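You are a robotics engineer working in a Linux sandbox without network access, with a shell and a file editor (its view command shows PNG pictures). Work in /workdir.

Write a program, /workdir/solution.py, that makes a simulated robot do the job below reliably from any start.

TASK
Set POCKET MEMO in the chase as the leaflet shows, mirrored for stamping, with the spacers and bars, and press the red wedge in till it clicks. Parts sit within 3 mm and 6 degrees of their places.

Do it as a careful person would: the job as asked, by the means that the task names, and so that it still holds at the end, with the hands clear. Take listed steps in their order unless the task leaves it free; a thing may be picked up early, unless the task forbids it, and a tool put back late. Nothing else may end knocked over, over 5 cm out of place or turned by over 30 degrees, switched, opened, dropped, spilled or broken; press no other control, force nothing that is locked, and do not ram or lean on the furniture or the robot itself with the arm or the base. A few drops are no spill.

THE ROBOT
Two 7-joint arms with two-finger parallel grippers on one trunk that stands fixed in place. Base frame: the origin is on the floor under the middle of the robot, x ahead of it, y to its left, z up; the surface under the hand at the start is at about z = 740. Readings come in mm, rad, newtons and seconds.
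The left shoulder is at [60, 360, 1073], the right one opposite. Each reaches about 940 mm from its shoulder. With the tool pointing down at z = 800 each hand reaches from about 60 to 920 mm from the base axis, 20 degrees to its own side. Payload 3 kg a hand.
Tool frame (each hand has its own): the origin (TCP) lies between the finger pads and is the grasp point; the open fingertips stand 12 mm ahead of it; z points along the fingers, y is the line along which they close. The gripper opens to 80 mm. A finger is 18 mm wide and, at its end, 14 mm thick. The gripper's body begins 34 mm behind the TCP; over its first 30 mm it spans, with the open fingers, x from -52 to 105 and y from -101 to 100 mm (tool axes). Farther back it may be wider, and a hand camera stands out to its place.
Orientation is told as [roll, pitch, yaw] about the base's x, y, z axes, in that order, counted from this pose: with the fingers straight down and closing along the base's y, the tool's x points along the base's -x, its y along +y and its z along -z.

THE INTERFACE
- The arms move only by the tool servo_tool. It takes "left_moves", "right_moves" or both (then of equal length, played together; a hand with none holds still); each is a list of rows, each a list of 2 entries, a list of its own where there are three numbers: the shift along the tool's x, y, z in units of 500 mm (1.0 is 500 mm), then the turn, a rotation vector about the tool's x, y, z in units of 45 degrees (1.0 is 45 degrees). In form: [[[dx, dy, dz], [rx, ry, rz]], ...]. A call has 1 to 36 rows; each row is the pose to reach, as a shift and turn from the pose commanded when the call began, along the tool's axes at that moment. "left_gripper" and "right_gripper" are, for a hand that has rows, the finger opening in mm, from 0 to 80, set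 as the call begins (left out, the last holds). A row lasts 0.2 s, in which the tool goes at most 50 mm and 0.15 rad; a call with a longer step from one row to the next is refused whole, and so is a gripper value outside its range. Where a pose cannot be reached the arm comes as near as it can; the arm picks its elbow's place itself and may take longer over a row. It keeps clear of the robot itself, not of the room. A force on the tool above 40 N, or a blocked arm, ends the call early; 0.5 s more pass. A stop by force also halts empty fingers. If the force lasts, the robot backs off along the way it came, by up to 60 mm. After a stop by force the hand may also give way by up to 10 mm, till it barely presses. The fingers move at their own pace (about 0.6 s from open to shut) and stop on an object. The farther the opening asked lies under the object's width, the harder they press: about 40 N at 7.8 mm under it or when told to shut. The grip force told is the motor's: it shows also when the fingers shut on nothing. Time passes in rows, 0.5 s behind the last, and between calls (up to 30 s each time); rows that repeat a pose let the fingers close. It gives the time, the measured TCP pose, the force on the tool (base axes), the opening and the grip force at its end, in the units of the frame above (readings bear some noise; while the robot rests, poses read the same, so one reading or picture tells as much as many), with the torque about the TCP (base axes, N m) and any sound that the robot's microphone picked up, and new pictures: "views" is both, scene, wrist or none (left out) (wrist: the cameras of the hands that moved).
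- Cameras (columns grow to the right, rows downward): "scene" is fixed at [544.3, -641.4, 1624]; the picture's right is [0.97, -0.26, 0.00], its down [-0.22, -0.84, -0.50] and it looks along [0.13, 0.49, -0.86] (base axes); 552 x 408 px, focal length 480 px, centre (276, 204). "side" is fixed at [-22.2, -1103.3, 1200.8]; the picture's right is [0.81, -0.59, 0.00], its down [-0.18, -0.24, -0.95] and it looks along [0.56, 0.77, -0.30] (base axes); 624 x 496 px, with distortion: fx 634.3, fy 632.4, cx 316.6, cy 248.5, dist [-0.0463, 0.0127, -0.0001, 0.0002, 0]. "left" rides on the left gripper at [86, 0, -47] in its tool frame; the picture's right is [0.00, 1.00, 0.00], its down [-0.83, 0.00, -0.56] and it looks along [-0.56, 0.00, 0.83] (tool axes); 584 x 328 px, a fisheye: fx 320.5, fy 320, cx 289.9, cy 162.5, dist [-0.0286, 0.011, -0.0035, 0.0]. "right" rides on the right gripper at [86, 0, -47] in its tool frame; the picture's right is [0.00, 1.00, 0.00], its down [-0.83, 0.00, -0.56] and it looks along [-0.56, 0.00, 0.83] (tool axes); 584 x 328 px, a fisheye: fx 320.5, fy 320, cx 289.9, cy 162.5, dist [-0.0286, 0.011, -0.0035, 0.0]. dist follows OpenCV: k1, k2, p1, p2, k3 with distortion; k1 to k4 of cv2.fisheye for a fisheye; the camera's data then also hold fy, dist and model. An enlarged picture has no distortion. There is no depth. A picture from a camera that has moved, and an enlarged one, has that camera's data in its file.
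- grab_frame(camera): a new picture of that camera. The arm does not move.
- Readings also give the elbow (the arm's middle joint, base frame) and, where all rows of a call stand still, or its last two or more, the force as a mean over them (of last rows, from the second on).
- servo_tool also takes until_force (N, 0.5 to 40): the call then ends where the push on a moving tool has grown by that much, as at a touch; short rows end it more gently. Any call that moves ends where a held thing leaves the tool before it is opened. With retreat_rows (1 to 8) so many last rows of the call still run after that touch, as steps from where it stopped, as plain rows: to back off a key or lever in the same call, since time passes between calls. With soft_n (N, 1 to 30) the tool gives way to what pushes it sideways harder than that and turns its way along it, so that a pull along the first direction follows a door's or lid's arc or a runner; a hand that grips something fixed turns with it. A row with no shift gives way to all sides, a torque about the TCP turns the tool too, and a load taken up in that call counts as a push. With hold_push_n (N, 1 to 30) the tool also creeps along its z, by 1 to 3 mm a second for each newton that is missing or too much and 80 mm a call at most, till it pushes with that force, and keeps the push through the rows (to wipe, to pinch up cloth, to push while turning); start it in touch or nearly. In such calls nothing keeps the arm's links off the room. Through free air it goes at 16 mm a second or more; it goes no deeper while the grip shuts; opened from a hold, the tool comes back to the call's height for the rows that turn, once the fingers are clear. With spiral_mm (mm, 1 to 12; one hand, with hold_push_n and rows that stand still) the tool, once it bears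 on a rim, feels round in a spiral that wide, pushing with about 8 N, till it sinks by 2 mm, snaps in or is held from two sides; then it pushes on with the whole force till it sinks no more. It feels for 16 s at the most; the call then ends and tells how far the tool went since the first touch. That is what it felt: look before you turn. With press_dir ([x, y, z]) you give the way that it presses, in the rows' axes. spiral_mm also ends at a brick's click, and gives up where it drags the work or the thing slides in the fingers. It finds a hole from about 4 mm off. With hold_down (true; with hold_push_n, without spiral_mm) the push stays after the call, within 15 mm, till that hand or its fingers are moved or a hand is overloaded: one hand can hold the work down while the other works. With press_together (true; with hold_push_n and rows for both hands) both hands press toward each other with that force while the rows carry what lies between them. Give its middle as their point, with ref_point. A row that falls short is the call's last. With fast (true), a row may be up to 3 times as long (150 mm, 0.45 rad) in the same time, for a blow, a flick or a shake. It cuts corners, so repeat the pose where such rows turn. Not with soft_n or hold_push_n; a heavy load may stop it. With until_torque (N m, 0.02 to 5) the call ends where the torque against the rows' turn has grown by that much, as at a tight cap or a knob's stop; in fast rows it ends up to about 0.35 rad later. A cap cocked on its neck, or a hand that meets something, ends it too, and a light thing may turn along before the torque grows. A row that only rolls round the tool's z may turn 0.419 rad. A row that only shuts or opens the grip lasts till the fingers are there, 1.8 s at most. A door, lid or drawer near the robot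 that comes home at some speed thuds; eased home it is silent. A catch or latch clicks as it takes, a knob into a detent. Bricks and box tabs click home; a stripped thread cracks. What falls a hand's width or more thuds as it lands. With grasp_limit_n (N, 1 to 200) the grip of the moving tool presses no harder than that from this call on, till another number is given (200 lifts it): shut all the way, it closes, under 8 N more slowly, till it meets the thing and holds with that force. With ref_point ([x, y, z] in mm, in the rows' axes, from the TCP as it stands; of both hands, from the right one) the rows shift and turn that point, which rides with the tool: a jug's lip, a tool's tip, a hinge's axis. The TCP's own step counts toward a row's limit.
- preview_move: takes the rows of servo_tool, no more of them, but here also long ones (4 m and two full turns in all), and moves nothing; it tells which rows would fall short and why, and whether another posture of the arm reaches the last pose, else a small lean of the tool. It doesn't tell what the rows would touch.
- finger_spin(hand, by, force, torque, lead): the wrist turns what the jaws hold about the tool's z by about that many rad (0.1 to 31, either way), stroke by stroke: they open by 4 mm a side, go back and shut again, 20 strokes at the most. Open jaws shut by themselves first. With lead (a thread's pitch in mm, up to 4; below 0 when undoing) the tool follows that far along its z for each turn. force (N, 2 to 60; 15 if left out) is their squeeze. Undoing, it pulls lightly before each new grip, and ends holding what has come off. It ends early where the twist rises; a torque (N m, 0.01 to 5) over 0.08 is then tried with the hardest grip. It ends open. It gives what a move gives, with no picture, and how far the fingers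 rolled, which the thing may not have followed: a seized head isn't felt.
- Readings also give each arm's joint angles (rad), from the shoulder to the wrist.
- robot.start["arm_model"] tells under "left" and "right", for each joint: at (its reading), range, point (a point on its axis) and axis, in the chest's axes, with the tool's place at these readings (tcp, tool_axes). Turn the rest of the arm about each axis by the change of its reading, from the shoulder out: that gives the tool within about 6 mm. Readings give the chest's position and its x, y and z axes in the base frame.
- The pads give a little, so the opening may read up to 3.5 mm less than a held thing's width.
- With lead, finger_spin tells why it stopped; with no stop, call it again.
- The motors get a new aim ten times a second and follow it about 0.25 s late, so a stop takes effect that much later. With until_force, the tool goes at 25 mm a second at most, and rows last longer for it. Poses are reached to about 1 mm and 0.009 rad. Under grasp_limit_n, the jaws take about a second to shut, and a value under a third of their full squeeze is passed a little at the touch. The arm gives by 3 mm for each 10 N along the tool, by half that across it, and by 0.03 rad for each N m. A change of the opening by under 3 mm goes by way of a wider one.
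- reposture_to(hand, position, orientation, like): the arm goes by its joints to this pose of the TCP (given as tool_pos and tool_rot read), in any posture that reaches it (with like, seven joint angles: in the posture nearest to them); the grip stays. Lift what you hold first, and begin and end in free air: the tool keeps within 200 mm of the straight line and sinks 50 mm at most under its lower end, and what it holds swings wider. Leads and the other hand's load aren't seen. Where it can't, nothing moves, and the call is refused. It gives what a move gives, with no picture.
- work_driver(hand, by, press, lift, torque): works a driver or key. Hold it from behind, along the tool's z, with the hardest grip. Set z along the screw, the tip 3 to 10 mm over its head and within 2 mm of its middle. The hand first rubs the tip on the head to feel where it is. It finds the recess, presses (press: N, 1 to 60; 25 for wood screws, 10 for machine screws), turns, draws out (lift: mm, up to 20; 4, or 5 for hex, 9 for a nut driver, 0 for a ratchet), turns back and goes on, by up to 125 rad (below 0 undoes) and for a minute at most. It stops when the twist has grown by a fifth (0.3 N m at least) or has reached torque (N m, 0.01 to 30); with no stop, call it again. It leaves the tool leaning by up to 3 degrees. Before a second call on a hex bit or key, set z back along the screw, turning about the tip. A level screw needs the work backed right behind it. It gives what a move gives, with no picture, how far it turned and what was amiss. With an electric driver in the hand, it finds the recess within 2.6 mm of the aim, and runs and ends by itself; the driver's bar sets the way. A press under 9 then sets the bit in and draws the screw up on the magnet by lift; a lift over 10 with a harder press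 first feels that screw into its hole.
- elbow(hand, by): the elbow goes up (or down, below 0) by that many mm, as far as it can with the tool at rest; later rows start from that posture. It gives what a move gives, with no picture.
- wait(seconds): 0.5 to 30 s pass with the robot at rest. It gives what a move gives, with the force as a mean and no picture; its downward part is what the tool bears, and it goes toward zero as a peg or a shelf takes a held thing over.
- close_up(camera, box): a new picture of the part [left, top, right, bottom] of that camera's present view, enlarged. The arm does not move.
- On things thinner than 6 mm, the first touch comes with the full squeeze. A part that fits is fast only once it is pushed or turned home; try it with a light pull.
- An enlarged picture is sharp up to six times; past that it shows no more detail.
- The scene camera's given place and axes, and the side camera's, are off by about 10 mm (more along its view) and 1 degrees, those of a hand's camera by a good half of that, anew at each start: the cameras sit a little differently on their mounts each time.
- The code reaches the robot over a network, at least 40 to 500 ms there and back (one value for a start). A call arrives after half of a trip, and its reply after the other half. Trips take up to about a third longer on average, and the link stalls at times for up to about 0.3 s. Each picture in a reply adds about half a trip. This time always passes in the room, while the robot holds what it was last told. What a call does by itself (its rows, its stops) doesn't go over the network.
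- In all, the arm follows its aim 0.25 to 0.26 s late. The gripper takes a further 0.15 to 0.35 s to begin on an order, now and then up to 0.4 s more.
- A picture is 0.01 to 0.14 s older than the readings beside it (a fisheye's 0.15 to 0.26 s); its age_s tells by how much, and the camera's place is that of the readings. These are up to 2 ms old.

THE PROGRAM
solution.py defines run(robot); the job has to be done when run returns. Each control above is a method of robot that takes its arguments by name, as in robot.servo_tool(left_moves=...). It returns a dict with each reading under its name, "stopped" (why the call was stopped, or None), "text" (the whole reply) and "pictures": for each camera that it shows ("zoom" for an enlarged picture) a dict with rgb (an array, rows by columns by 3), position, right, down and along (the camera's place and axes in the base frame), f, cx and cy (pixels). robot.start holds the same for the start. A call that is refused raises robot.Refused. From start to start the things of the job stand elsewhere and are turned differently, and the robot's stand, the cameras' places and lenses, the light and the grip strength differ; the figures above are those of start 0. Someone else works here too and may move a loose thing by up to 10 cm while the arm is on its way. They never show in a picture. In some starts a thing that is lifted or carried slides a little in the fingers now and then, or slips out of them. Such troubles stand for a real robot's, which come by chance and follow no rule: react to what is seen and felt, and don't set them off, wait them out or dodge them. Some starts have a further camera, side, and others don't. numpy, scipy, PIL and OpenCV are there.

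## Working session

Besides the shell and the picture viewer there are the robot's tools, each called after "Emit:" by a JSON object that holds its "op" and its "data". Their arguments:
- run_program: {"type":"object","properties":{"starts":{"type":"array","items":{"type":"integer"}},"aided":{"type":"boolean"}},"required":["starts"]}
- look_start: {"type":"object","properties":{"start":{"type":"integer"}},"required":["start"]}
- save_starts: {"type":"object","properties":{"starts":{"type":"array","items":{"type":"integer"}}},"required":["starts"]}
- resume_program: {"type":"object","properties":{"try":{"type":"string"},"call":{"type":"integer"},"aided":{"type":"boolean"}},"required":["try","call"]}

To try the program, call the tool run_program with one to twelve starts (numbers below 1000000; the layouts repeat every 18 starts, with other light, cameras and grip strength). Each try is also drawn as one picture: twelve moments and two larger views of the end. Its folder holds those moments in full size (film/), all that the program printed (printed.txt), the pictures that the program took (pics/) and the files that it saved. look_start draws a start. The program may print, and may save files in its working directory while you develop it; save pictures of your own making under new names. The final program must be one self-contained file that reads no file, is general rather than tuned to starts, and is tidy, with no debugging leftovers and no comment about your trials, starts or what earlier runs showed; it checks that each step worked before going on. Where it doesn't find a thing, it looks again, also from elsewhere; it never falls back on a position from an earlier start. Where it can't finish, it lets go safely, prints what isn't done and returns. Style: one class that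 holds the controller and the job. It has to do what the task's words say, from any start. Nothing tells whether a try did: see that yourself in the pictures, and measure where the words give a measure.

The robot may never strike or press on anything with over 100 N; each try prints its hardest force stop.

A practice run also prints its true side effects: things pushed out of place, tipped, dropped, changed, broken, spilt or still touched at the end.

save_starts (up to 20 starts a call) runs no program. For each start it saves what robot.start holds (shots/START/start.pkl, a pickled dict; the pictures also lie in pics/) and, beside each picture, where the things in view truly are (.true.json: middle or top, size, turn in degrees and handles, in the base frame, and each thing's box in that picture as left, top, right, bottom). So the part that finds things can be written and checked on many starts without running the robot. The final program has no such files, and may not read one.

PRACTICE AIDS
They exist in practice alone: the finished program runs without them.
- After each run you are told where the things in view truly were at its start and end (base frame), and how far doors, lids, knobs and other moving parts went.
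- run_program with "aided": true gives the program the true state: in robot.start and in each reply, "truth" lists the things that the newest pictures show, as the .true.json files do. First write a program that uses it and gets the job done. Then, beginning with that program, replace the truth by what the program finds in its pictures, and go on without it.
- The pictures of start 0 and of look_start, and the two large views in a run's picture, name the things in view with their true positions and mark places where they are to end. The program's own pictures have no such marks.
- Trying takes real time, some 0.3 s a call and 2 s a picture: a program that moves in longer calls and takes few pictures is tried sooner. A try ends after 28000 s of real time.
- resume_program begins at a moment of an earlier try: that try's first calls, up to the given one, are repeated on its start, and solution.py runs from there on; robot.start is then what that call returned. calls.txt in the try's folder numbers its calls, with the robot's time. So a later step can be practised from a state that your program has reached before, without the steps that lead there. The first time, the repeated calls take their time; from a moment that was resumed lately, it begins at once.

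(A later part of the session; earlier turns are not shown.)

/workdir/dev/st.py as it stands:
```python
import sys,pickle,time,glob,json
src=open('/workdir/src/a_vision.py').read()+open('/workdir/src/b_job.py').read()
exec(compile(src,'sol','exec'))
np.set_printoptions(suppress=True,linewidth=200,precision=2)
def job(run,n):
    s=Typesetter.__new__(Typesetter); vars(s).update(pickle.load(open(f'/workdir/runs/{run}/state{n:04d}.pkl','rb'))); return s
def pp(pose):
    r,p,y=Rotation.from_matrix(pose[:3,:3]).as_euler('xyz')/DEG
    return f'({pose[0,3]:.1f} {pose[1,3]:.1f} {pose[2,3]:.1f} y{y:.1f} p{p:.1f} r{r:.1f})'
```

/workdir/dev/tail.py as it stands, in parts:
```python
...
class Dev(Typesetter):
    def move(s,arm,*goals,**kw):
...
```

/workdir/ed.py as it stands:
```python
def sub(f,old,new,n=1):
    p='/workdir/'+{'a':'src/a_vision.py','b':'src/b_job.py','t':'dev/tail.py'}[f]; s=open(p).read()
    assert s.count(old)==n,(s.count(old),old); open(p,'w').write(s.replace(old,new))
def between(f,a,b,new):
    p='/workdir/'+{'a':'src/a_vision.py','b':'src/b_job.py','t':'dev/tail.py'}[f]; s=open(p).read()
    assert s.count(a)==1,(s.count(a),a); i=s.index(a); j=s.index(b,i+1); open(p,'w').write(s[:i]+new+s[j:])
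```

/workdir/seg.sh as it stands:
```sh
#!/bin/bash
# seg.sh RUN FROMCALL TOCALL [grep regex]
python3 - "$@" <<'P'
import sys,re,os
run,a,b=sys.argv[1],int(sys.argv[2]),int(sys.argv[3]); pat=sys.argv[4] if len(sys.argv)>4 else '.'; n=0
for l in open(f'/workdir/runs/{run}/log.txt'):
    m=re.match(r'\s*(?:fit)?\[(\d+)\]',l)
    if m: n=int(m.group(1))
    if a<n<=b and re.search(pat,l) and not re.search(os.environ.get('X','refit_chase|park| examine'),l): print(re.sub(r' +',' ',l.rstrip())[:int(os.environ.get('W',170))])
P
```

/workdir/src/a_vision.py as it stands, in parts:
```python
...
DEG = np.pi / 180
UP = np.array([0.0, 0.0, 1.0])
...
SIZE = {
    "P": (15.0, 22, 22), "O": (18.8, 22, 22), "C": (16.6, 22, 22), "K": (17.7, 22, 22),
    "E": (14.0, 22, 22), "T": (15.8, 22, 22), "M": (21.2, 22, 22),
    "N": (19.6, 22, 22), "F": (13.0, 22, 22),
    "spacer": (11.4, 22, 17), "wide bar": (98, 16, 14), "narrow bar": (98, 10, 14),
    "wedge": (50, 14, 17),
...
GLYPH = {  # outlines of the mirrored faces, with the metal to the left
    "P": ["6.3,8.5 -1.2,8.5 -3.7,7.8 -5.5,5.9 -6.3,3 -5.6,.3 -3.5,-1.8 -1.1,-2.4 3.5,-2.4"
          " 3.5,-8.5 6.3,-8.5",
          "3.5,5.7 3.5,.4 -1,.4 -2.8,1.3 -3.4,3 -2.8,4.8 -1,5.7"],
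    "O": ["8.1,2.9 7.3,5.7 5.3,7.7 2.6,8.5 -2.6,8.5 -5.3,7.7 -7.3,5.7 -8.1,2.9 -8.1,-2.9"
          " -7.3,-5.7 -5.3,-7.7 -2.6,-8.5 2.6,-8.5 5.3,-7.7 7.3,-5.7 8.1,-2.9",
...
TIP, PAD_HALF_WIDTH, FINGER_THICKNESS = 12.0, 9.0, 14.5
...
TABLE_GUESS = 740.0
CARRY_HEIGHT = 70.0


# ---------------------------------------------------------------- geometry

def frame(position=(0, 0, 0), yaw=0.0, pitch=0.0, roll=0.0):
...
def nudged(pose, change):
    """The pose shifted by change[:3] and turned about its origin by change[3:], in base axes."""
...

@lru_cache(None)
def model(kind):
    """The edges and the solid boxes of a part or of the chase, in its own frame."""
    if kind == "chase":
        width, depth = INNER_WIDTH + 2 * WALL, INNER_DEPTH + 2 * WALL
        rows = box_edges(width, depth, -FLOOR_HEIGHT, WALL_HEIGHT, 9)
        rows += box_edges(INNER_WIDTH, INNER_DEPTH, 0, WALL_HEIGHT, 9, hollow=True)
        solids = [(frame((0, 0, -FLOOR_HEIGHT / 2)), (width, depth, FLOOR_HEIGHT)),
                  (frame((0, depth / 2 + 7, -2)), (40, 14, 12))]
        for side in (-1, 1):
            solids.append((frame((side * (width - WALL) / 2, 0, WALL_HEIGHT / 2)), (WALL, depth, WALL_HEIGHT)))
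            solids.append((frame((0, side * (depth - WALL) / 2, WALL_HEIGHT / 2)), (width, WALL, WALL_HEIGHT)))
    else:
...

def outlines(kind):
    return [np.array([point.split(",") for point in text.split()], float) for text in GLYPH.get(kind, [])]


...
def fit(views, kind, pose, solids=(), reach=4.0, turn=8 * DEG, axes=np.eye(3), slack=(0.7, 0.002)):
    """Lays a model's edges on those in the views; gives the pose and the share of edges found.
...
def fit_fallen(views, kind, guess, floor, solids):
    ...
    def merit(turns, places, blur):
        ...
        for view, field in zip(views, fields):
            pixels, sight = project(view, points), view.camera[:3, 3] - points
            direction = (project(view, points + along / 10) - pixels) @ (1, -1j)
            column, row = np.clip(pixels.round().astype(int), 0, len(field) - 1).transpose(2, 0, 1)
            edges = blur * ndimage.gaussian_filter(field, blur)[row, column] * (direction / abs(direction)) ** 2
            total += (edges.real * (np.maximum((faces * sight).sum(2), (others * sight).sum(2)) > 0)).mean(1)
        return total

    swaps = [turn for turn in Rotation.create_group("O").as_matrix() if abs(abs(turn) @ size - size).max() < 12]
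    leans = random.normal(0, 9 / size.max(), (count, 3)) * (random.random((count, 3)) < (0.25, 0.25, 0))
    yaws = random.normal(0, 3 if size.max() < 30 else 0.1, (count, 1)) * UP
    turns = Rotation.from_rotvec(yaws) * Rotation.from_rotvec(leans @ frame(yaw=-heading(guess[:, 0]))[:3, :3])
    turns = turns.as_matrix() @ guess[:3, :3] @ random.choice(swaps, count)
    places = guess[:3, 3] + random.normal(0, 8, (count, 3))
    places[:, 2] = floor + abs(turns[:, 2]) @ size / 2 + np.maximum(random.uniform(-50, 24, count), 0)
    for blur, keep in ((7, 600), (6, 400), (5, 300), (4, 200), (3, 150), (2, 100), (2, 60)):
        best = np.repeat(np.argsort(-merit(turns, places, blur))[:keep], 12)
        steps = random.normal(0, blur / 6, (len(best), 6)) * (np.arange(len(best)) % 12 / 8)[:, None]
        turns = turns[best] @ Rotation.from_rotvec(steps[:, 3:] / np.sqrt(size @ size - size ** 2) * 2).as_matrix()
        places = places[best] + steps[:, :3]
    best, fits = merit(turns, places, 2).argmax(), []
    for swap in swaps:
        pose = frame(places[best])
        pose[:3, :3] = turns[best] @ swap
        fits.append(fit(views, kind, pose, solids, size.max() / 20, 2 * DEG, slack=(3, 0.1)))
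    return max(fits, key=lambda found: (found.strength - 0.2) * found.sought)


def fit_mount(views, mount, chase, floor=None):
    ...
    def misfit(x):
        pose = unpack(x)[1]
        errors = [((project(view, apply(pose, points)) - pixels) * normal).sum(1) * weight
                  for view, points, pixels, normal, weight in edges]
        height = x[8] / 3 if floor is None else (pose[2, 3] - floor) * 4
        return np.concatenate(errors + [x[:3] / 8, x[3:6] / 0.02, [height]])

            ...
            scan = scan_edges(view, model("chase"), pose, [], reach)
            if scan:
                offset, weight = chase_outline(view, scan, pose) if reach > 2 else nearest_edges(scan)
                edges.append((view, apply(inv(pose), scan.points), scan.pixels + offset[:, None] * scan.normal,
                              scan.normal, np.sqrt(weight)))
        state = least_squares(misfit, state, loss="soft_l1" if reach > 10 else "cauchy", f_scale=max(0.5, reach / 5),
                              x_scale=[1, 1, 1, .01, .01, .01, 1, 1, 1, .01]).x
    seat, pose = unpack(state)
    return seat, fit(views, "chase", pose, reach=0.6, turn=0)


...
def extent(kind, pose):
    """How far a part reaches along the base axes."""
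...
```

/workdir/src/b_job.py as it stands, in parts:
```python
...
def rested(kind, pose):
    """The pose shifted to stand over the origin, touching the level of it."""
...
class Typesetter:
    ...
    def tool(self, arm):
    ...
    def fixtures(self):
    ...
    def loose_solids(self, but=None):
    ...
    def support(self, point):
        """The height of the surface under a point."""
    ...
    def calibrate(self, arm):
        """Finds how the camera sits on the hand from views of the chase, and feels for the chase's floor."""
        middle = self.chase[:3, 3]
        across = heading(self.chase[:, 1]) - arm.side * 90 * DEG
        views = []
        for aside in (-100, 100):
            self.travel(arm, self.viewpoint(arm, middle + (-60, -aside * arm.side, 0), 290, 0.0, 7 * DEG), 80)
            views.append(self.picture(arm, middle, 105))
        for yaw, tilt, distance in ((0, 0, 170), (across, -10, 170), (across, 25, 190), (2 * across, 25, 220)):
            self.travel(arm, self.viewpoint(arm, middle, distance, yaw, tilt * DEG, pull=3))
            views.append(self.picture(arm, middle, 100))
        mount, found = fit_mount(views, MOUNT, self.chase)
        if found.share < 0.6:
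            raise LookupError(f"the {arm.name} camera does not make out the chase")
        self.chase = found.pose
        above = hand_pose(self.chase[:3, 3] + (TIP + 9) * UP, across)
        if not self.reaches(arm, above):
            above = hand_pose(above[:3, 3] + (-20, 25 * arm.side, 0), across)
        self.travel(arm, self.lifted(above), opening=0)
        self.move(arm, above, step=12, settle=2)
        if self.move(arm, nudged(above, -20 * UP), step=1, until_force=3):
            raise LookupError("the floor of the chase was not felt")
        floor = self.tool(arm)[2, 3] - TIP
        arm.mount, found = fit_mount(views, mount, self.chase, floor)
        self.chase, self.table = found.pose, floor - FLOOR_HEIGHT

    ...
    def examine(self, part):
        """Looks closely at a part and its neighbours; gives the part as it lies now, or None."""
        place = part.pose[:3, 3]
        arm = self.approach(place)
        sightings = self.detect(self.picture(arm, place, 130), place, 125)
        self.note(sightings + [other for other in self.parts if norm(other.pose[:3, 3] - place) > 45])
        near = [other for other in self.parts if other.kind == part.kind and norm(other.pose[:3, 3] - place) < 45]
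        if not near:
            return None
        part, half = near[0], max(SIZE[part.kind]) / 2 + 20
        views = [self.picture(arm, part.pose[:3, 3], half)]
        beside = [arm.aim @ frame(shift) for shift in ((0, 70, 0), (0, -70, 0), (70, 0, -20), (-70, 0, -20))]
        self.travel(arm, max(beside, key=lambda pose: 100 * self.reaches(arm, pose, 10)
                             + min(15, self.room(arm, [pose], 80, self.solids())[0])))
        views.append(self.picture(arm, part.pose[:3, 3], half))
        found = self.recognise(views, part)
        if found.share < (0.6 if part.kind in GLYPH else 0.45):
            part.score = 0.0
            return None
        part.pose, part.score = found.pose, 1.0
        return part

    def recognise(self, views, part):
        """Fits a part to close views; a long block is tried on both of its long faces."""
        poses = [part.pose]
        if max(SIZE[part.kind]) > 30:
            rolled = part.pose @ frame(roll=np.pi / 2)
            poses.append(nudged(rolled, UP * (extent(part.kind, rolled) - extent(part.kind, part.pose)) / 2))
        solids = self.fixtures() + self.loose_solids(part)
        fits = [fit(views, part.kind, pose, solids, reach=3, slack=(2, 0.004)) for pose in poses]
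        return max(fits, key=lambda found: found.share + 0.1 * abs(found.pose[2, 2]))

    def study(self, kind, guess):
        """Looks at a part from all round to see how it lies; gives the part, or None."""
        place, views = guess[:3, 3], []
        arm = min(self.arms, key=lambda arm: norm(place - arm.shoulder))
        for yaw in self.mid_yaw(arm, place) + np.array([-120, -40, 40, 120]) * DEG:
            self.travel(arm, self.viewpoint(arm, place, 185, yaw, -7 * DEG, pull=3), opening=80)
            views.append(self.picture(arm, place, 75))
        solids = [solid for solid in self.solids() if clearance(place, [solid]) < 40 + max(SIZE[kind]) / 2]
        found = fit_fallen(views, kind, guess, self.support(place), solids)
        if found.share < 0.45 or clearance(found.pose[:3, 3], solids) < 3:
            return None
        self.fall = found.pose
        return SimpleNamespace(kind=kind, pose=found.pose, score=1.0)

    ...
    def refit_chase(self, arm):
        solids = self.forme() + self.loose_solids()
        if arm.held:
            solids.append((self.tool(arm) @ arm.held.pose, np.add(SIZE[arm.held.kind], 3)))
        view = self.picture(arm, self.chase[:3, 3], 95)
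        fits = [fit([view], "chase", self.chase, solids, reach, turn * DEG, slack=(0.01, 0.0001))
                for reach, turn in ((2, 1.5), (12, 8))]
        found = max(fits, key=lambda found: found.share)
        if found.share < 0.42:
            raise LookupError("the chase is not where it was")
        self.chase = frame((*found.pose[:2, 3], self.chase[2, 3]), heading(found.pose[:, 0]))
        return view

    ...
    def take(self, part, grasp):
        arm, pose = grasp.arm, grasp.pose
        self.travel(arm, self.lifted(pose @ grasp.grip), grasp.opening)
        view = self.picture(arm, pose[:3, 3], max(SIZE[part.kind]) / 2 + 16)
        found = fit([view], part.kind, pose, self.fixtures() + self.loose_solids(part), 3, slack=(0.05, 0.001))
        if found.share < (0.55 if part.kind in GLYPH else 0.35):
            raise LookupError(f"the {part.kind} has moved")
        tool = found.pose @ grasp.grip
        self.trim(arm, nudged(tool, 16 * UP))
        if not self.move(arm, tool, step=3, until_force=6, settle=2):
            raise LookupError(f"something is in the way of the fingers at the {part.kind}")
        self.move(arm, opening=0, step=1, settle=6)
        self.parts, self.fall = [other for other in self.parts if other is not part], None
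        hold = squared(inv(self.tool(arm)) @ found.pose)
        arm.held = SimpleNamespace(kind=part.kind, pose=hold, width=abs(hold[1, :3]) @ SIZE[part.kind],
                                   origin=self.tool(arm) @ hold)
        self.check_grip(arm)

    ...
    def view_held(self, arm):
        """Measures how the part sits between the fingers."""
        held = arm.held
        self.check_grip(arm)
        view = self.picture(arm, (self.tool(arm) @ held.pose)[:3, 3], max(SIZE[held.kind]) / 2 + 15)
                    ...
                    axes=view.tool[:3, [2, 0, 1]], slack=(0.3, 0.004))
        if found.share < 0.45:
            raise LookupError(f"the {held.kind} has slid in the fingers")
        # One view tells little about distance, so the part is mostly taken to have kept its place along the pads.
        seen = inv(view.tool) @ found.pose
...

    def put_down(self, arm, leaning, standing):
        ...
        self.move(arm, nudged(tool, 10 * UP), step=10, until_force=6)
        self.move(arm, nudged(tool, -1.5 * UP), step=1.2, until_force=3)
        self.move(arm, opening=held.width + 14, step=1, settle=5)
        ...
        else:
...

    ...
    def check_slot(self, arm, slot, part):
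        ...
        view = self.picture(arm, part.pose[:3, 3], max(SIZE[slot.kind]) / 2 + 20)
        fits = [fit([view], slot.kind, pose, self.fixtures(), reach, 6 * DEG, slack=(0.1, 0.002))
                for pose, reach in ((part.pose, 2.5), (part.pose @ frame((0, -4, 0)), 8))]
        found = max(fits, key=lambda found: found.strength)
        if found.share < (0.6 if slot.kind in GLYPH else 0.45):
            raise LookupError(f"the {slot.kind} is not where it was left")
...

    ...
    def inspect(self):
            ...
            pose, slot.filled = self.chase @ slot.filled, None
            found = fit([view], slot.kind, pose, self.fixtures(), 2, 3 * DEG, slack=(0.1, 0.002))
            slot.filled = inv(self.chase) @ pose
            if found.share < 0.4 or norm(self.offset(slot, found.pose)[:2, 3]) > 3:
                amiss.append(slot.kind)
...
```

```bash
cd /workdir && python3 - <<'P'
from ed import *
sub('a','(pose[2, 3] - floor) * 4','(pose[2, 3] - floor) * 40')
sub('a','fit(views, "chase", pose, reach=0.6, turn=0)','fit(views, "chase", pose, reach=0.6, turn=0, slack=FLAT)')
sub('a','''CARRY_HEIGHT = 70.0
''','''CARRY_HEIGHT = 70.0

ENOUGH = 0.57  # the share of a thing's edges that must be found for it to count as seen
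FLAT = (0.02, 0.0002)  # the slack of a fit for a thing that lies on a known surface
''')
sub('a','''def outlines(kind):''','''@lru_cache(None)
def swaps(kind):
    """The turns that put a part on another face or the other way round, yet leave it much the same shape."""
    size, turns = np.array(SIZE[kind]), {}
    for turn in Rotation.create_group("O"):
        pose = nudged(frame(), (0, 0, 0, *turn.as_rotvec())).round()
        if abs(extent(kind, pose) - size).max() < 12:
            turns.setdefault(tuple(pose.flat if kind in GLYPH else extent(kind, pose)), pose)
    return np.array(list(turns.values()))


def outlines(kind):''')
sub('a','''    swaps = [turn for turn in Rotation.create_group("O").as_matrix() if abs(abs(turn) @ size - size).max() < 12]
''','')
sub('a','guess[:3, :3] @ random.choice(swaps, count)','(guess @ random.choice(swaps(kind), count))[:, :3, :3]')
between('a','''    best, fits = merit(turns, places, 2).argmax(), []''','''    return max(fits, key=lambda found: (found.strength - 0.2)''','''    best = merit(turns, places, 2).argmax()
    pose = frame(places[best])
    pose[:3, :3] = turns[best]
    fits = [fit(views, kind, pose @ swap, solids, size.max() / 20, 2 * DEG, slack=(3, 0.1)) for swap in swaps(kind)]
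''')
sub('b','''        if found.share < 0.6:
            raise LookupError(f"the {arm.name} camera''','''        if found.share < ENOUGH:
            raise LookupError(f"the {arm.name} camera''')
sub('b','''        floor = self.tool(arm)[2, 3] - TIP
''','''        self.move(arm, step=1, settle=6, hold_push_n=4)
        arm.aim = self.tool(arm)
        floor = arm.aim[2, 3] - TIP
''')
sub('b','if found.share < (0.6 if part.kind in GLYPH else 0.45):','if found.share < ENOUGH:')
between('b','''        """Fits a part to close views; a long block''','''    def study(self''','''        """Fits a part to close views; a block is tried on each face that it may lie on."""
        turns = [frame()] if part.kind in GLYPH else swaps(part.kind)
        foot = frame((*part.pose[:2, 3], self.support(part.pose[:3, 3])))
        solids = self.fixtures() + self.loose_solids(part)
        fits = [fit(views, part.kind, foot @ rested(part.kind, part.pose @ turn), solids, slack=(1, 0.004))
                for turn in turns]
        return max(fits, key=lambda found: found.strength + 0.04 * abs(found.pose[2, 2]))

''')
sub('b','if found.share < 0.45 or clearance','if found.share < ENOUGH or clearance')
sub('b','turn * DEG, slack=(0.01, 0.0001))','turn * DEG, slack=FLAT)')
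sub('b','''        found = max(fits, key=lambda found: found.share)
        if found.share < 0.42:''','''        found = max(fits, key=lambda found: found.strength)
        if found.share < ENOUGH:''')
sub('b','if found.share < (0.55 if part.kind in GLYPH else 0.35):','if found.share < ENOUGH:')
sub('b','self.loose_solids(part), 3, slack=(0.05, 0.001))','self.loose_solids(part), 3, slack=FLAT)')
sub('b','''        if found.share < 0.45:
            raise LookupError(f"the {held.kind} has slid''','''        if found.share < ENOUGH:
            raise LookupError(f"the {held.kind} has slid''')
sub('b','if found.share < (0.6 if slot.kind in GLYPH else 0.45):','if found.share < ENOUGH:')
sub('b','reach, 6 * DEG, slack=(0.1, 0.002))','reach, 6 * DEG, slack=FLAT)')
sub('b','2, 3 * DEG, slack=(0.1, 0.002))','2, 3 * DEG, slack=FLAT)')
sub('b','if found.share < 0.4 or norm(','if (found.sought and found.share < ENOUGH) or norm(')
sub('b','''        self.move(arm, nudged(tool, -1.5 * UP), step=1.2, until_force=3)''','''        self.move(arm, nudged(tool, -2 * UP), step=1.2, until_force=5)''')
P
python3 build.py
```

```text
(no output)
```

Emit:
{"op": "run_program", "data": {"starts": [5,6,7,8,14,17], "aided": true}}

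```text
start 5: the program ran to its end; ended at 990 s after 505 calls; force stops 0; side effects: none; picture: runs/032_start5/film.png
truly, at the start (base frame, mm): letter p type middle [512.0, -53.0, 752.0], turned 44.0 degrees; letter o type middle [776.0, -306.0, 756.0], turned -141.0 degrees; letter c type middle [772.0, 48.0, 752.0], turned -36.0 degrees; letter k type middle [785.0, -75.0, 752.0], turned -109.0 degrees; letter e type middle [535.0, 204.0, 752.0], turned -135.0 degrees; letter t type middle [712.0, -214.0, 756.0], turned 153.0 degrees; blank spacer middle [623.0, -431.0, 748.0], turned -96.0 degrees; letter m type middle [562.0, -152.0, 752.0], turned 51.0 degrees; letter e type middle [704.0, 201.0, 756.0], turned 24.0 degrees; letter m type middle [659.0, 101.0, 756.0], turned -170.0 degrees; letter o type middle [714.0, -292.0, 756.0], turned -9.0 degrees; blank spacer middle [621.0, 324.0, 748.0], turned 140.0 degrees; wide bar middle [760.0, 353.0, 747.0], turned 178.0 degrees; narrow bar middle [469.0, -374.0, 747.0], turned 27.0 degrees; locking wedge middle [796.0, -439.0, 748.0], turned -37.0 degrees; type galley middle [689.0, 184.0, 744.0], turned -84.0 degrees
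truly, at the end (base frame, mm): letter p type middle [702.0, -72.0, 760.0], turned -90.0 degrees; letter o type middle [664.0, -2.0, 760.0], turned -90.0 degrees; letter c type middle [702.0, -37.0, 760.0], turned -90.0 degrees; letter k type middle [702.0, -20.0, 760.0], turned -90.0 degrees; letter e type middle [664.0, -40.0, 760.0], turned -90.0 degrees; letter t type middle [702.0, 12.0, 760.0], turned -90.0 degrees; blank spacer middle [664.0, 13.0, 756.0], turned -90.0 degrees; letter m type middle [664.0, -22.0, 760.0], turned -90.0 degrees; letter e type middle [702.0, -4.0, 760.0], turned -90.0 degrees; letter m type middle [664.0, -57.0, 760.0], turned -90.0 degrees; letter o type middle [702.0, -55.0, 760.0], turned -90.0 degrees; blank spacer middle [664.0, -74.0, 756.0], turned 90.0 degrees; wide bar middle [683.0, -30.0, 755.0], turned 90.0 degrees; narrow bar middle [648.0, -30.0, 755.0], turned -90.0 degrees; locking wedge middle [635.0, -30.0, 757.0], turned -89.0 degrees
The wedge has clicked; all is in place.

start 6: the program ran to its end; ended at 1919 s after 798 calls; force stops 0; side effects: none; picture: runs/032_start6/film.png
truly, at the start (base frame, mm): letter p type middle [640.0, -448.0, 752.0], turned 18.0 degrees; letter o type middle [674.0, -355.0, 752.0], turned -66.0 degrees; letter c type middle [867.0, 291.0, 752.0], turned 2.0 degrees; letter k type middle [807.0, -293.0, 752.0], turned 123.0 degrees; letter e type middle [552.0, 206.0, 752.0], turned 100.0 degrees; letter t type middle [692.0, -201.0, 756.0], turned 145.0 degrees; blank spacer middle [809.0, -357.0, 748.0], turned -161.0 degrees; letter m type middle [597.0, 364.0, 752.0], turned 88.0 degrees; letter e type middle [686.0, 432.0, 752.0], turned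 161.0 degrees; letter m type middle [781.0, 5.0, 752.0], turned -139.0 degrees; letter o type middle [606.0, -394.0, 752.0], turned 131.0 degrees; blank spacer middle [579.0, -21.0, 748.0], turned 142.0 degrees; wide bar middle [684.0, 363.0, 747.0], turned 34.0 degrees; narrow bar middle [724.0, -410.0, 747.0], turned 92.0 degrees; locking wedge middle [474.0, -103.0, 748.0], turned 34.0 degrees; type galley middle [700.0, 215.0, 744.0], turned -90.0 degrees
truly, at the end (base frame, mm): letter p type middle [702.0, -22.0, 760.0], turned -90.0 degrees; letter o type middle [661.0, 47.0, 760.0], turned -89.0 degrees; letter c type middle [702.0, 12.0, 760.0], turned -90.0 degrees; letter k type middle [702.0, 29.0, 760.0], turned -90.0 degrees; letter e type middle [663.0, 10.0, 760.0], turned -90.0 degrees; letter t type middle [702.0, 61.0, 760.0], turned -90.0 degrees; blank spacer middle [664.0, 63.0, 756.0], turned -90.0 degrees; letter m type middle [664.0, -8.0, 760.0], turned -90.0 degrees; letter e type middle [702.0, 45.0, 760.0], turned -90.0 degrees; letter m type middle [663.0, 27.0, 760.0], turned -89.0 degrees; letter o type middle [702.0, -5.0, 760.0], turned 90.0 degrees; blank spacer middle [664.0, -24.0, 756.0], turned 90.0 degrees; wide bar middle [683.0, 19.0, 755.0], turned -90.0 degrees; narrow bar middle [645.0, 16.0, 761.0], turned 93.0 degrees; locking wedge middle [474.0, -103.0, 748.0], turned 34.0 degrees
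Trying again: the right hand was stopped on its way.
Trying again: the right hand was stopped on its way.
Trying again: the left hand was stopped on its way.
Trying again: something is in the way of the fingers at the C.
Trying again: something is in the way of the fingers at the C.
Trying again: something is in the way of the fingers at the C.
Trying again: something is in the way of the fingers at the C.
Trying again: something is in the way of the fingers at the C.
Trying again: the narrow bar does not sit in its place.
Trying again: the narrow bar cannot be gripped where it lies.
Trying again: the narrow bar cannot be gripped where it lies.
Trying again: the narrow bar cannot be gripped where it lies.
Trying again: the narrow bar cannot be gripped where it lies.
Trying again: the narrow bar cannot be gripped where it lies.
Trying again: the narrow bar cannot be gripped where it lies.
Trying again: the narrow bar cannot be gripped where it lies.
Trying again: the narrow bar cannot be gripped where it lies.
Trying again: the narrow bar cannot be gripped where it lies.
Stopped, as a step failed again and again. Not set: narrow bar, wedge. The wedge is not locked.

start 7: the program ran to its end; ended at 511 s after 302 calls; force stops 0; side effects: none; picture: runs/032_start7/film.png
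truly, at the start (base frame, mm): letter p type middle [457.0, -290.0, 752.0], turned -79.0 degrees; letter o type middle [444.0, 43.0, 752.0], turned 166.0 degrees; letter c type middle [438.0, 218.0, 752.0], turned 178.0 degrees; letter k type middle [466.0, -131.0, 752.0], turned 104.0 degrees; letter e type middle [574.0, 220.0, 756.0], turned 71.0 degrees; letter t type middle [643.0, -491.0, 752.0], turned 173.0 degrees; blank spacer middle [535.0, -315.0, 752.0], turned 36.0 degrees; letter m type middle [433.0, -65.0, 752.0], turned 95.0 degrees; letter e type middle [433.0, 337.0, 752.0], turned 69.0 degrees; letter m type middle [710.0, 307.0, 752.0], turned 17.0 degrees; letter o type middle [685.0, -87.0, 752.0], turned 10.0 degrees; blank spacer middle [542.0, 304.0, 748.0], turned 77.0 degrees; wide bar middle [608.0, 324.0, 747.0], turned -113.0 degrees; narrow bar middle [468.0, -443.0, 747.0], turned -107.0 degrees; locking wedge middle [778.0, -391.0, 748.0], turned -26.0 degrees; letter n type middle [666.0, 154.0, 756.0], turned -99.0 degrees
truly, at the end (base frame, mm): letter p type middle [602.0, -72.0, 760.0], turned -90.0 degrees; letter o type middle [602.0, -55.0, 760.0], turned 90.0 degrees; letter c type middle [602.0, -38.0, 760.0], turned -90.0 degrees; letter k type middle [602.0, -20.0, 760.0], turned -90.0 degrees; letter e type middle [602.0, -4.0, 760.0], turned -90.0 degrees; letter t type middle [602.0, 11.0, 760.0], turned -90.0 degrees; blank spacer middle [535.0, -315.0, 752.0], turned 36.0 degrees; letter m type middle [433.0, -65.0, 752.0], turned 95.0 degrees; letter e type middle [433.0, 337.0, 752.0], turned 69.0 degrees; letter m type middle [710.0, 307.0, 752.0], turned 17.0 degrees; letter o type middle [685.0,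 -87.0, 752.0], turned 10.0 degrees; blank spacer middle [542.0, 304.0, 748.0], turned 77.0 degrees; wide bar middle [583.0, -30.0, 755.0], turned 90.0 degrees; narrow bar middle [468.0, -443.0, 747.0], turned -107.0 degrees; locking wedge middle [778.0, -391.0, 748.0], turned -26.0 degrees; letter f type middle [564.0, -186.0, 756.0], turned -99.0 degrees
Trying again: the wide bar does not sit in its place.
Trying again: the wide bar does not sit in its place.
Trying again: there is no place to look from.
Trying again: there is no place to look from.
Trying again: there is no place to look from.
Trying again: there is no place to look from.
Trying again: there is no place to look from.
Trying again: there is no place to look from.
Trying again: there is no place to look from.
Trying again: there is no place to look from.
Stopped, as a step failed again and again. Not set: wide bar, spacer, M, E, M, O, spacer, narrow bar, wedge. The wedge is not locked.

start 8: the program ran to its end; ended at 1063 s after 572 calls; force stops 0; side effects: none; picture: runs/032_start8/film.png
truly, at the start (base frame, mm): letter p type middle [873.0, -307.0, 752.0], turned -96.0 degrees; letter o type middle [704.0, -482.0, 752.0], turned -107.0 degrees; letter c type middle [702.0, 221.0, 756.0], turned -93.0 degrees; letter k type middle [656.0, -271.0, 756.0], turned 0.0 degrees; letter e type middle [544.0, 100.0, 752.0], turned 86.0 degrees; letter t type middle [529.0, 37.0, 752.0], turned 36.0 degrees; blank spacer middle [744.0, -399.0, 748.0], turned 142.0 degrees; letter m type middle [858.0, 250.0, 752.0], turned 32.0 degrees; letter e type middle [750.0, 326.0, 752.0], turned -65.0 degrees; letter m type middle [800.0, 34.0, 752.0], turned 97.0 degrees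; letter o type middle [773.0, -77.0, 752.0], turned -76.0 degrees; blank spacer middle [587.0, 277.0, 748.0], turned 176.0 degrees; wide bar middle [635.0, 432.0, 747.0], turned 124.0 degrees; narrow bar middle [659.0, -404.0, 747.0], turned 86.0 degrees; locking wedge middle [705.0, -423.0, 748.0], turned 78.0 degrees; type galley middle [713.0, 181.0, 744.0], turned -91.0 degrees
truly, at the end (base frame, mm): letter p type middle [701.0, -73.0, 760.0], turned -90.0 degrees; letter o type middle [702.0, -56.0, 760.0], turned 90.0 degrees; letter c type middle [702.0, -39.0, 760.0], turned -90.0 degrees; letter k type middle [702.0, -21.0, 760.0], turned -90.0 degrees; letter e type middle [664.0, -41.0, 760.0], turned -90.0 degrees; letter t type middle [702.0, 10.0, 760.0], turned -90.0 degrees; blank spacer middle [663.0, -75.0, 756.0], turned -90.0 degrees; letter m type middle [664.0, -23.0, 760.0], turned -90.0 degrees; letter e type middle [702.0, -5.0, 760.0], turned -90.0 degrees; letter m type middle [664.0, -58.0, 760.0], turned -90.0 degrees; letter o type middle [664.0, -3.0, 760.0], turned 90.0 degrees; blank spacer middle [664.0, 13.0, 756.0], turned 90.0 degrees; wide bar middle [683.0, -32.0, 755.0], turned 90.0 degrees; narrow bar middle [648.0, -31.0, 755.0], turned 90.0 degrees; locking wedge middle [635.0, -31.0, 757.0], turned 90.0 degrees
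The wedge has clicked; not seen in place: wide bar.

start 14: the program ran to its end; ended at 1063 s after 514 calls; force stops 0; side effects: none; picture: runs/032_start14/film.png
truly, at the start (base frame, mm): letter p type middle [785.0, -349.0, 752.0], turned 21.0 degrees; letter o type middle [917.0, -273.0, 752.0], turned -78.0 degrees; letter c type middle [646.0, 348.0, 752.0], turned 150.0 degrees; letter k type middle [832.0, -264.0, 752.0], turned 63.0 degrees; letter e type middle [561.0, 37.0, 752.0], turned -7.0 degrees; letter t type middle [646.0, -290.0, 756.0], turned -164.0 degrees; blank spacer middle [717.0, -129.0, 748.0], turned 2.0 degrees; letter m type middle [450.0, 60.0, 752.0], turned -69.0 degrees; letter e type middle [756.0, -106.0, 752.0], turned 167.0 degrees; letter m type middle [535.0, -31.0, 752.0], turned 41.0 degrees; letter o type middle [587.0, -443.0, 752.0], turned -158.0 degrees; blank spacer middle [436.0, 270.0, 748.0], turned 77.0 degrees; wide bar middle [388.0, 49.0, 747.0], turned 85.0 degrees; narrow bar middle [701.0, -477.0, 747.0], turned 84.0 degrees; locking wedge middle [843.0, -364.0, 748.0], turned -171.0 degrees; type galley middle [654.0, 146.0, 744.0], turned -92.0 degrees
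truly, at the end (base frame, mm): letter p type middle [652.0, -122.0, 760.0], turned -90.0 degrees; letter o type middle [917.0, -273.0, 752.0], turned -78.0 degrees; letter c type middle [652.0, -87.0, 760.0], turned -90.0 degrees; letter k type middle [652.0, -70.0, 760.0], turned -90.0 degrees; letter e type middle [652.0, -54.0, 760.0], turned -90.0 degrees; letter t type middle [652.0, -39.0, 760.0], turned -90.0 degrees; blank spacer middle [717.0, -129.0, 748.0], turned 2.0 degrees; letter m type middle [614.0, -72.0, 760.0], turned -90.0 degrees; letter e type middle [614.0, -90.0, 760.0], turned -90.0 degrees; letter m type middle [614.0, -107.0, 760.0], turned -90.0 degrees; letter o type middle [652.0, -105.0, 760.0], turned -90.0 degrees; blank spacer middle [613.0, -124.0, 756.0], turned -90.0 degrees; wide bar middle [633.0, -79.0, 755.0], turned 90.0 degrees; narrow bar middle [701.0, -477.0, 747.0], turned 84.0 degrees; locking wedge middle [843.0, -364.0, 748.0], turned -171.0 degrees; letter f type middle [595.0, -220.0, 756.0], turned -95.0 degrees
Trying again: the O cannot be gripped where it lies.
Trying again: the O cannot be gripped where it lies.
Trying again: the O cannot be gripped where it lies.
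Trying again: the O cannot be gripped where it lies.
Trying again: the O cannot be gripped where it lies.
Trying again: the O cannot be gripped where it lies.
Trying again: the O cannot be gripped where it lies.
Trying again: the O cannot be gripped where it lies.
Trying again: the O cannot be gripped where it lies.
Trying again: the O cannot be gripped where it lies.
Stopped, as a step failed again and again. Not set: O, spacer, narrow bar, wedge. The wedge is not locked.

start 17: the program ran to its end; ended at 1236 s after 572 calls; force stops 0; side effects: none; picture: runs/032_start17/film.png
truly, at the start (base frame, mm): letter p type middle [555.0, -95.0, 752.0], turned -9.0 degrees; letter o type middle [696.0, -201.0, 756.0], turned 67.0 degrees; letter c type middle [799.0, 28.0, 752.0], turned -88.0 degrees; letter k type middle [796.0, -363.0, 752.0], turned 123.0 degrees; letter e type middle [665.0, 342.0, 752.0], turned 176.0 degrees; letter t type middle [697.0, -363.0, 752.0], turned -72.0 degrees; blank spacer middle [706.0, -148.0, 752.0], turned -142.0 degrees; letter m type middle [604.0, 73.0, 752.0], turned -67.0 degrees; letter e type middle [804.0, -55.0, 752.0], turned -175.0 degrees; letter m type middle [725.0, 133.0, 756.0], turned 81.0 degrees; letter o type middle [562.0, -36.0, 752.0], turned -119.0 degrees; blank spacer middle [504.0, -53.0, 748.0], turned 174.0 degrees; wide bar middle [492.0, 262.0, 747.0], turned 54.0 degrees; narrow bar middle [519.0, -293.0, 747.0], turned 111.0 degrees; locking wedge middle [926.0, -240.0, 748.0], turned 129.0 degrees; type galley middle [717.0, 202.0, 744.0], turned -87.0 degrees
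truly, at the end (base frame, mm): letter p type middle [702.0, -73.0, 760.0], turned -90.0 degrees; letter o type middle [664.0, -3.0, 760.0], turned 90.0 degrees; letter c type middle [702.0, -38.0, 760.0], turned -90.0 degrees; letter k type middle [702.0, -21.0, 760.0], turned -90.0 degrees; letter e type middle [664.0, -40.0, 760.0], turned -90.0 degrees; letter t type middle [702.0, 10.0, 760.0], turned -90.0 degrees; blank spacer middle [664.0, -74.0, 756.0], turned -90.0 degrees; letter m type middle [664.0, -58.0, 760.0], turned -90.0 degrees; letter e type middle [702.0, -5.0, 760.0], turned -90.0 degrees; letter m type middle [664.0, -23.0, 760.0], turned -90.0 degrees; letter o type middle [702.0, -56.0, 760.0], turned -90.0 degrees; blank spacer middle [664.0, 13.0, 756.0], turned 90.0 degrees; wide bar middle [683.0, -31.0, 755.0], turned 90.0 degrees; narrow bar middle [648.0, -31.0, 755.0], turned -90.0 degrees; locking wedge middle [635.0, -30.0, 757.0], turned -90.0 degrees
The wedge has clicked; all is in place.
```

```bash
cd /workdir && ./sm.sh 032
```

```text
# /workdir/runs/032_start14
| P@68 | P@85 f0.6 (-0.4,-0.4,0.1°) | O@111 f0.2 (-0.3,0.1,0.1°) | C@137 | C@156 f0.4 (0.1,0.4,0.6°) | K@181 | K@200 f0.4 (-0.4,0.2,0.5°) | E@225 f0.1 (-0.2,-0.2,1.1°) | T@250 f-0.0 (-1.1,-0.6,-0.1°) | wide bar@275 f0.3 (-0.8,0.4,0.2°) | spacer@308 | spacer@327 f0.4 (0.0,-0.2,0.6°) | M@358 f0.2 (0.5,0.3,-0.0°) | E@391 f-1.0 (-0.4,0.1,0.0°) | M@422 f0.3 (-0.4,0.1,0.1°) | O@452 [the O cannot be gripped where it lies.] | O@458 [the O cannot be gripped where it lies.] | O@464 [the O cannot be gripped where it lies.] | O@470 [the O cannot be gripped where it lies.] | O@476 [the O cannot be gripped where it lies.] | O@482 [the O cannot be gripped where it lies.] | O@488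 [the O cannot be gripped where it lies.] | O@494 [the O cannot be gripped where it lies.] | O@500 [the O cannot be gripped where it lies.] | O@506 [the O cannot be gripped where it lies.] [Stopped, as a step failed again and again. Not set: O, spacer, narrow bar, wedge. The wedge is not locked.]
# /workdir/runs/032_start17
| P@68 f-0.2 (-0.3,0.0,0.2°) | O@95 f-0.0 (-0.2,-0.1,1.3°) | C@120 | C@138 f0.4 (-0.1,-0.2,-0.5°) | K@160 f1.2 (-0.2,0.1,0.3°) | E@185 | E@202 f1.2 (-0.3,0.1,0.7°) | T@224 f0.9 (-0.4,0.0,-0.7°) | wide bar@251 | wide bar@270 f-0.2 (0.7,0.2,-0.0°) | spacer@302 f0.4 (-1.1,-0.0,0.2°) (-1.2,-0.2,0.7°) | M@337 f-0.1 (-0.2,-0.0,-0.0°) | E@365 f-0.3 (0.2,0.2,-0.9°) | M@394 f-0.4 (0.2,0.2,-0.1°) | O@424 f-0.7 (-1.0,-0.0,-1.5°) (-0.2,-0.0,0.2°) | spacer@460 f0.3 (-0.8,-0.0,-0.1°) | narrow bar@493 f-1.2 (0.4,-0.3,0.1°) | wedge@520 | wedge@537 f0.0 f-2.2 (0.6,-1.0,-0.2°) | PRESS@563 [The wedge has clicked; all is in place.]
# /workdir/runs/032_start5
| P@68 f-0.2 (-0.5,0.0,0.2°) | O@91 f0.7 (-0.1,-0.2,-0.2°) | C@114 f-0.5 (0.1,0.1,0.4°) | K@139 | K@157 f0.1 (-0.3,-0.7,0.2°) | E@179 f-0.5 (-0.1,-0.4,-0.1°) | T@204 f0.2 (-1.3,-0.5,-0.2°) | wide bar@230 f0.1 (-0.9,0.3,0.1°) | spacer@260 f0.2 (0.1,0.1,0.4°) | M@288 f-1.2 (0.3,0.1,-0.3°) | E@314 f0.8 (0.2,0.1,0.2°) | M@340 f-0.4 (-0.2,-0.5,0.1°) | O@373 f0.2 (-0.4,0.0,0.5°) | spacer@402 f1.2 (-0.5,0.0,0.2°) | narrow bar@431 | narrow bar@447 f-0.5 (0.2,-0.9,0.0°) | wedge@471 f0.5 f-2.7 (0.2,-0.8,0.5°) | PRESS@496 [The wedge has clicked; all is in place.]
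# /workdir/runs/032_start6
| P@68 [the right hand was stopped on its way.] | P@81 [the right hand was stopped on its way.] | P@98 | P@122 f0.9 (-1.1,-0.0,0.1°) (-0.5,0.2,0.6°) | O@165 f0.2 (-0.4,0.2,-0.3°) | C@193 | C@213 [the left hand was stopped on its way.] | C@225 [something is in the way of the fingers at the C.] | C@244 [something is in the way of the fingers at the C.] | C@261 [something is in the way of the fingers at the C.] | C@276 [something is in the way of the fingers at the C.] | C@291 [something is in the way of the fingers at the C.] | C@307 | C@330 f-0.1 (0.4,0.1,0.0°) | K@360 f1.8 (-2.4,0.0,0.7°) (-0.1,0.0,0.3°) | E@394 | E@413 f0.1 (0.3,-0.2,-0.0°) | T@438 f0.7 (-0.9,0.0,0.4°) | wide bar@469 f0.8 (0.9,0.4,0.1°) | spacer@499 f0.3 (-0.1,-0.0,-0.4°) | M@529 f-0.6 (-0.5,-0.4,-0.3°) | E@557 | E@574 f-0.0 (0.0,0.1,0.7°) | M@602 | M@619 f-0.1 (-0.1,0.1,-0.1°) | O@649 f-0.4 (-0.6,-0.0,0.3°) | spacer@679 f0.6 (-1.1,-0.1,0.0°) | narrow bar@710 f-1.6 (3.6,-3.9,1.4°) [the narrow bar does not sit in its place.] | narrow bar@742 [the narrow bar cannot be gripped where it lies.] | narrow bar@748 [the narrow bar cannot be gripped where it lies.] | narrow bar@754 [the narrow bar cannot be gripped where it lies.] | narrow bar@760 [the narrow bar cannot be gripped where it lies.] | narrow bar@766 [the narrow bar cannot be gripped where it lies.] | narrow bar@772 [the narrow bar cannot be gripped where it lies.] | narrow bar@778 [the narrow bar cannot be gripped where it lies.] | narrow bar@784 [the narrow bar cannot be gripped where it lies.] | narrow bar@790 [the narrow bar cannot be gripped where it lies.] [Stopped, as a step failed again and again. Not set: narrow bar, wedge. The wedge is not locked.]
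# /workdir/runs/032_start7
| P@68 | P@86 f0.4 (-0.2,-0.0,0.2°) | O@112 f0.2 (-0.3,0.0,-0.2°) | C@138 f-0.5 (0.0,-0.4,0.7°) | K@165 f-0.3 (-0.1,0.1,-0.1°) | E@188 f-0.1 (-0.1,-0.2,-0.7°) | T@217 f0.1 (-1.2,0.1,0.1°) | wide bar@244 f-0.3 (0.7,-2.4,0.0°) [the wide bar does not sit in its place.] | wide bar@278 (-0.2,-3.6,0.2°) [the wide bar does not sit in its place.] | wide bar@287 [there is no place to look from.] | wide bar@293 [there is no place to look from.] | wide bar@294 [there is no place to look from.] | wide bar@295 [there is no place to look from.] | wide bar@296 [there is no place to look from.] | wide bar@297 [there is no place to look from.] | wide bar@298 [there is no place to look from.] | wide bar@299 [there is no place to look from.] [Stopped, as a step failed again and again. Not set: wide bar, spacer, M, E, M, O, spacer, narrow bar, wedge. The wedge is not locked.]
# /workdir/runs/032_start8
| P@68 | P@85 f0.4 (-0.3,-0.1,0.6°) | O@110 f-0.1 (0.2,0.1,0.6°) | C@134 f0.2 (0.6,-0.6,0.1°) | K@159 f-0.3 (-0.1,0.0,0.1°) | E@186 f-0.1 (0.0,-0.3,-0.2°) | T@211 f0.2 (-0.1,0.0,0.2°) | wide bar@237 f0.1 (0.9,0.5,0.0°) | spacer@269 f-0.2 (-1.7,-0.0,0.3°) (-1.2,-0.4,0.6°) | M@306 | M@324 f-1.0 (0.3,0.1,-0.1°) | E@351 | E@371 f-0.3 (0.2,0.1,-0.4°) | M@400 | M@416 f-0.5 (0.3,-0.2,-0.2°) | O@445 f-0.2 (-0.5,-0.8,-0.3°) | spacer@477 f-0.4 (-0.7,0.0,-0.1°) | narrow bar@509 f0.1 (0.4,-1.0,0.4°) | wedge@536 f-0.2 f-1.8 (0.2,-1.2,0.1°) | PRESS@563 [The wedge has clicked; not seen in place: wide bar.]
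```

```bash
cd /workdir && X=zzz ./seg.sh 032_start7 268 294 'fit\[|STOP|!!|===' | grep -v refit| cut -c1-160; X=zzz ./seg.sh 032_start8 563 600 'inspect wide'; python3 dev/showfit.py 032_start7:277 032_start7:286 032_start8:569
```

```text
[273] t479 l push (567.9 -29.8 764.3 y-0.1 p0.0 r0.0) e[-2. 0. -0.5] F[-1.0, 0.8, -0.2] w40.2 E199/0.1 STOP row 28 (left hand): touch
 fit[277] check_slot wide bar (580.4 -30.7 755.3 y-90.2 p-0.0 r0.0) d[-2.5 -0.9 -0. ] share 0.84/0.36/50 true [583.0, -30.0] z[748.0, 762.0] y90.0 t0
 fit[277] check_slot wide bar (580.4 -30.7 755.3 y-90.2 p-0.0 r0.0) d[ 1.5 -0.9 -0. ] share 0.88/0.36/50 true [583.0, -30.0] z[748.0, 762.0] y90.0 t0
!! Trying again: the wide bar does not sit in its place.
=== BRING wide bar at call 278
 fit[283] recognise wide bar (580.7 -29.2 756.2 y89.9 p0.0 r90.0) d[-1.1 -0.1 -0.1] share 0.72/0.32/64 true [583.0, -30.0] z[748.0, 762.0] y90.0 t0
 fit[283] recognise wide bar (581.7 -29.2 756.3 y89.7 p-0.0 r0.0) d[-0.1 -0.1 1. ] share 0.97/0.45/64 true [583.0, -30.0] z[748.0, 762.0] y90.0 t0
 fit[286] check_slot wide bar (581.6 -30.3 756.3 y87.7 p-0.0 r0.0) d[-0.2 -1.1 0. ] share 0.59/0.19/49 true [583.0, -30.0] z[748.0, 762.0] y90.0 t0
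 fit[286] check_slot wide bar (579.4 -29.7 756.3 y90.1 p-0.0 r0.0) d[-6.4 -0.4 -0. ] share 0.68/0.30/50 true [583.0, -30.0] z[748.0, 762.0] y90.0 t0
!! Trying again: the wide bar does not sit in its place.
=== BRING wide bar at call 287
 fit[292] recognise wide bar (537.0 -28.3 757.3 y89.8 p-0.1 r90.0) d[0.5 0.5 1. ] share 0.51/0.25/80 true [583.0, -30.0] z[748.0, 762.0] y90.0 t0
 fit[292] recognise wide bar (536.6 -29.0 754.8 y89.9 p0.1 r-0.0) d[ 0.2 -0.1 -0.5] share 0.47/0.21/80 true [583.0, -30.0] z[748.0, 762.0] y90.0 t0
!! Trying again: there is no place to look from.
=== BRING wide bar at call 293
!! Trying again: there is no place to look from.
=== BRING wide bar at call 294
!! Trying again: there is no place to look from.
 fit[569] inspect wide bar (681.2 -34.2 754.9 y-92.9 p0.0 r0.0) d[-1.9 -2.5 0. ] share 0.65/0.20/17 true [683.0, -32.0] z[748.0, 762.0] y90.0 t0
```

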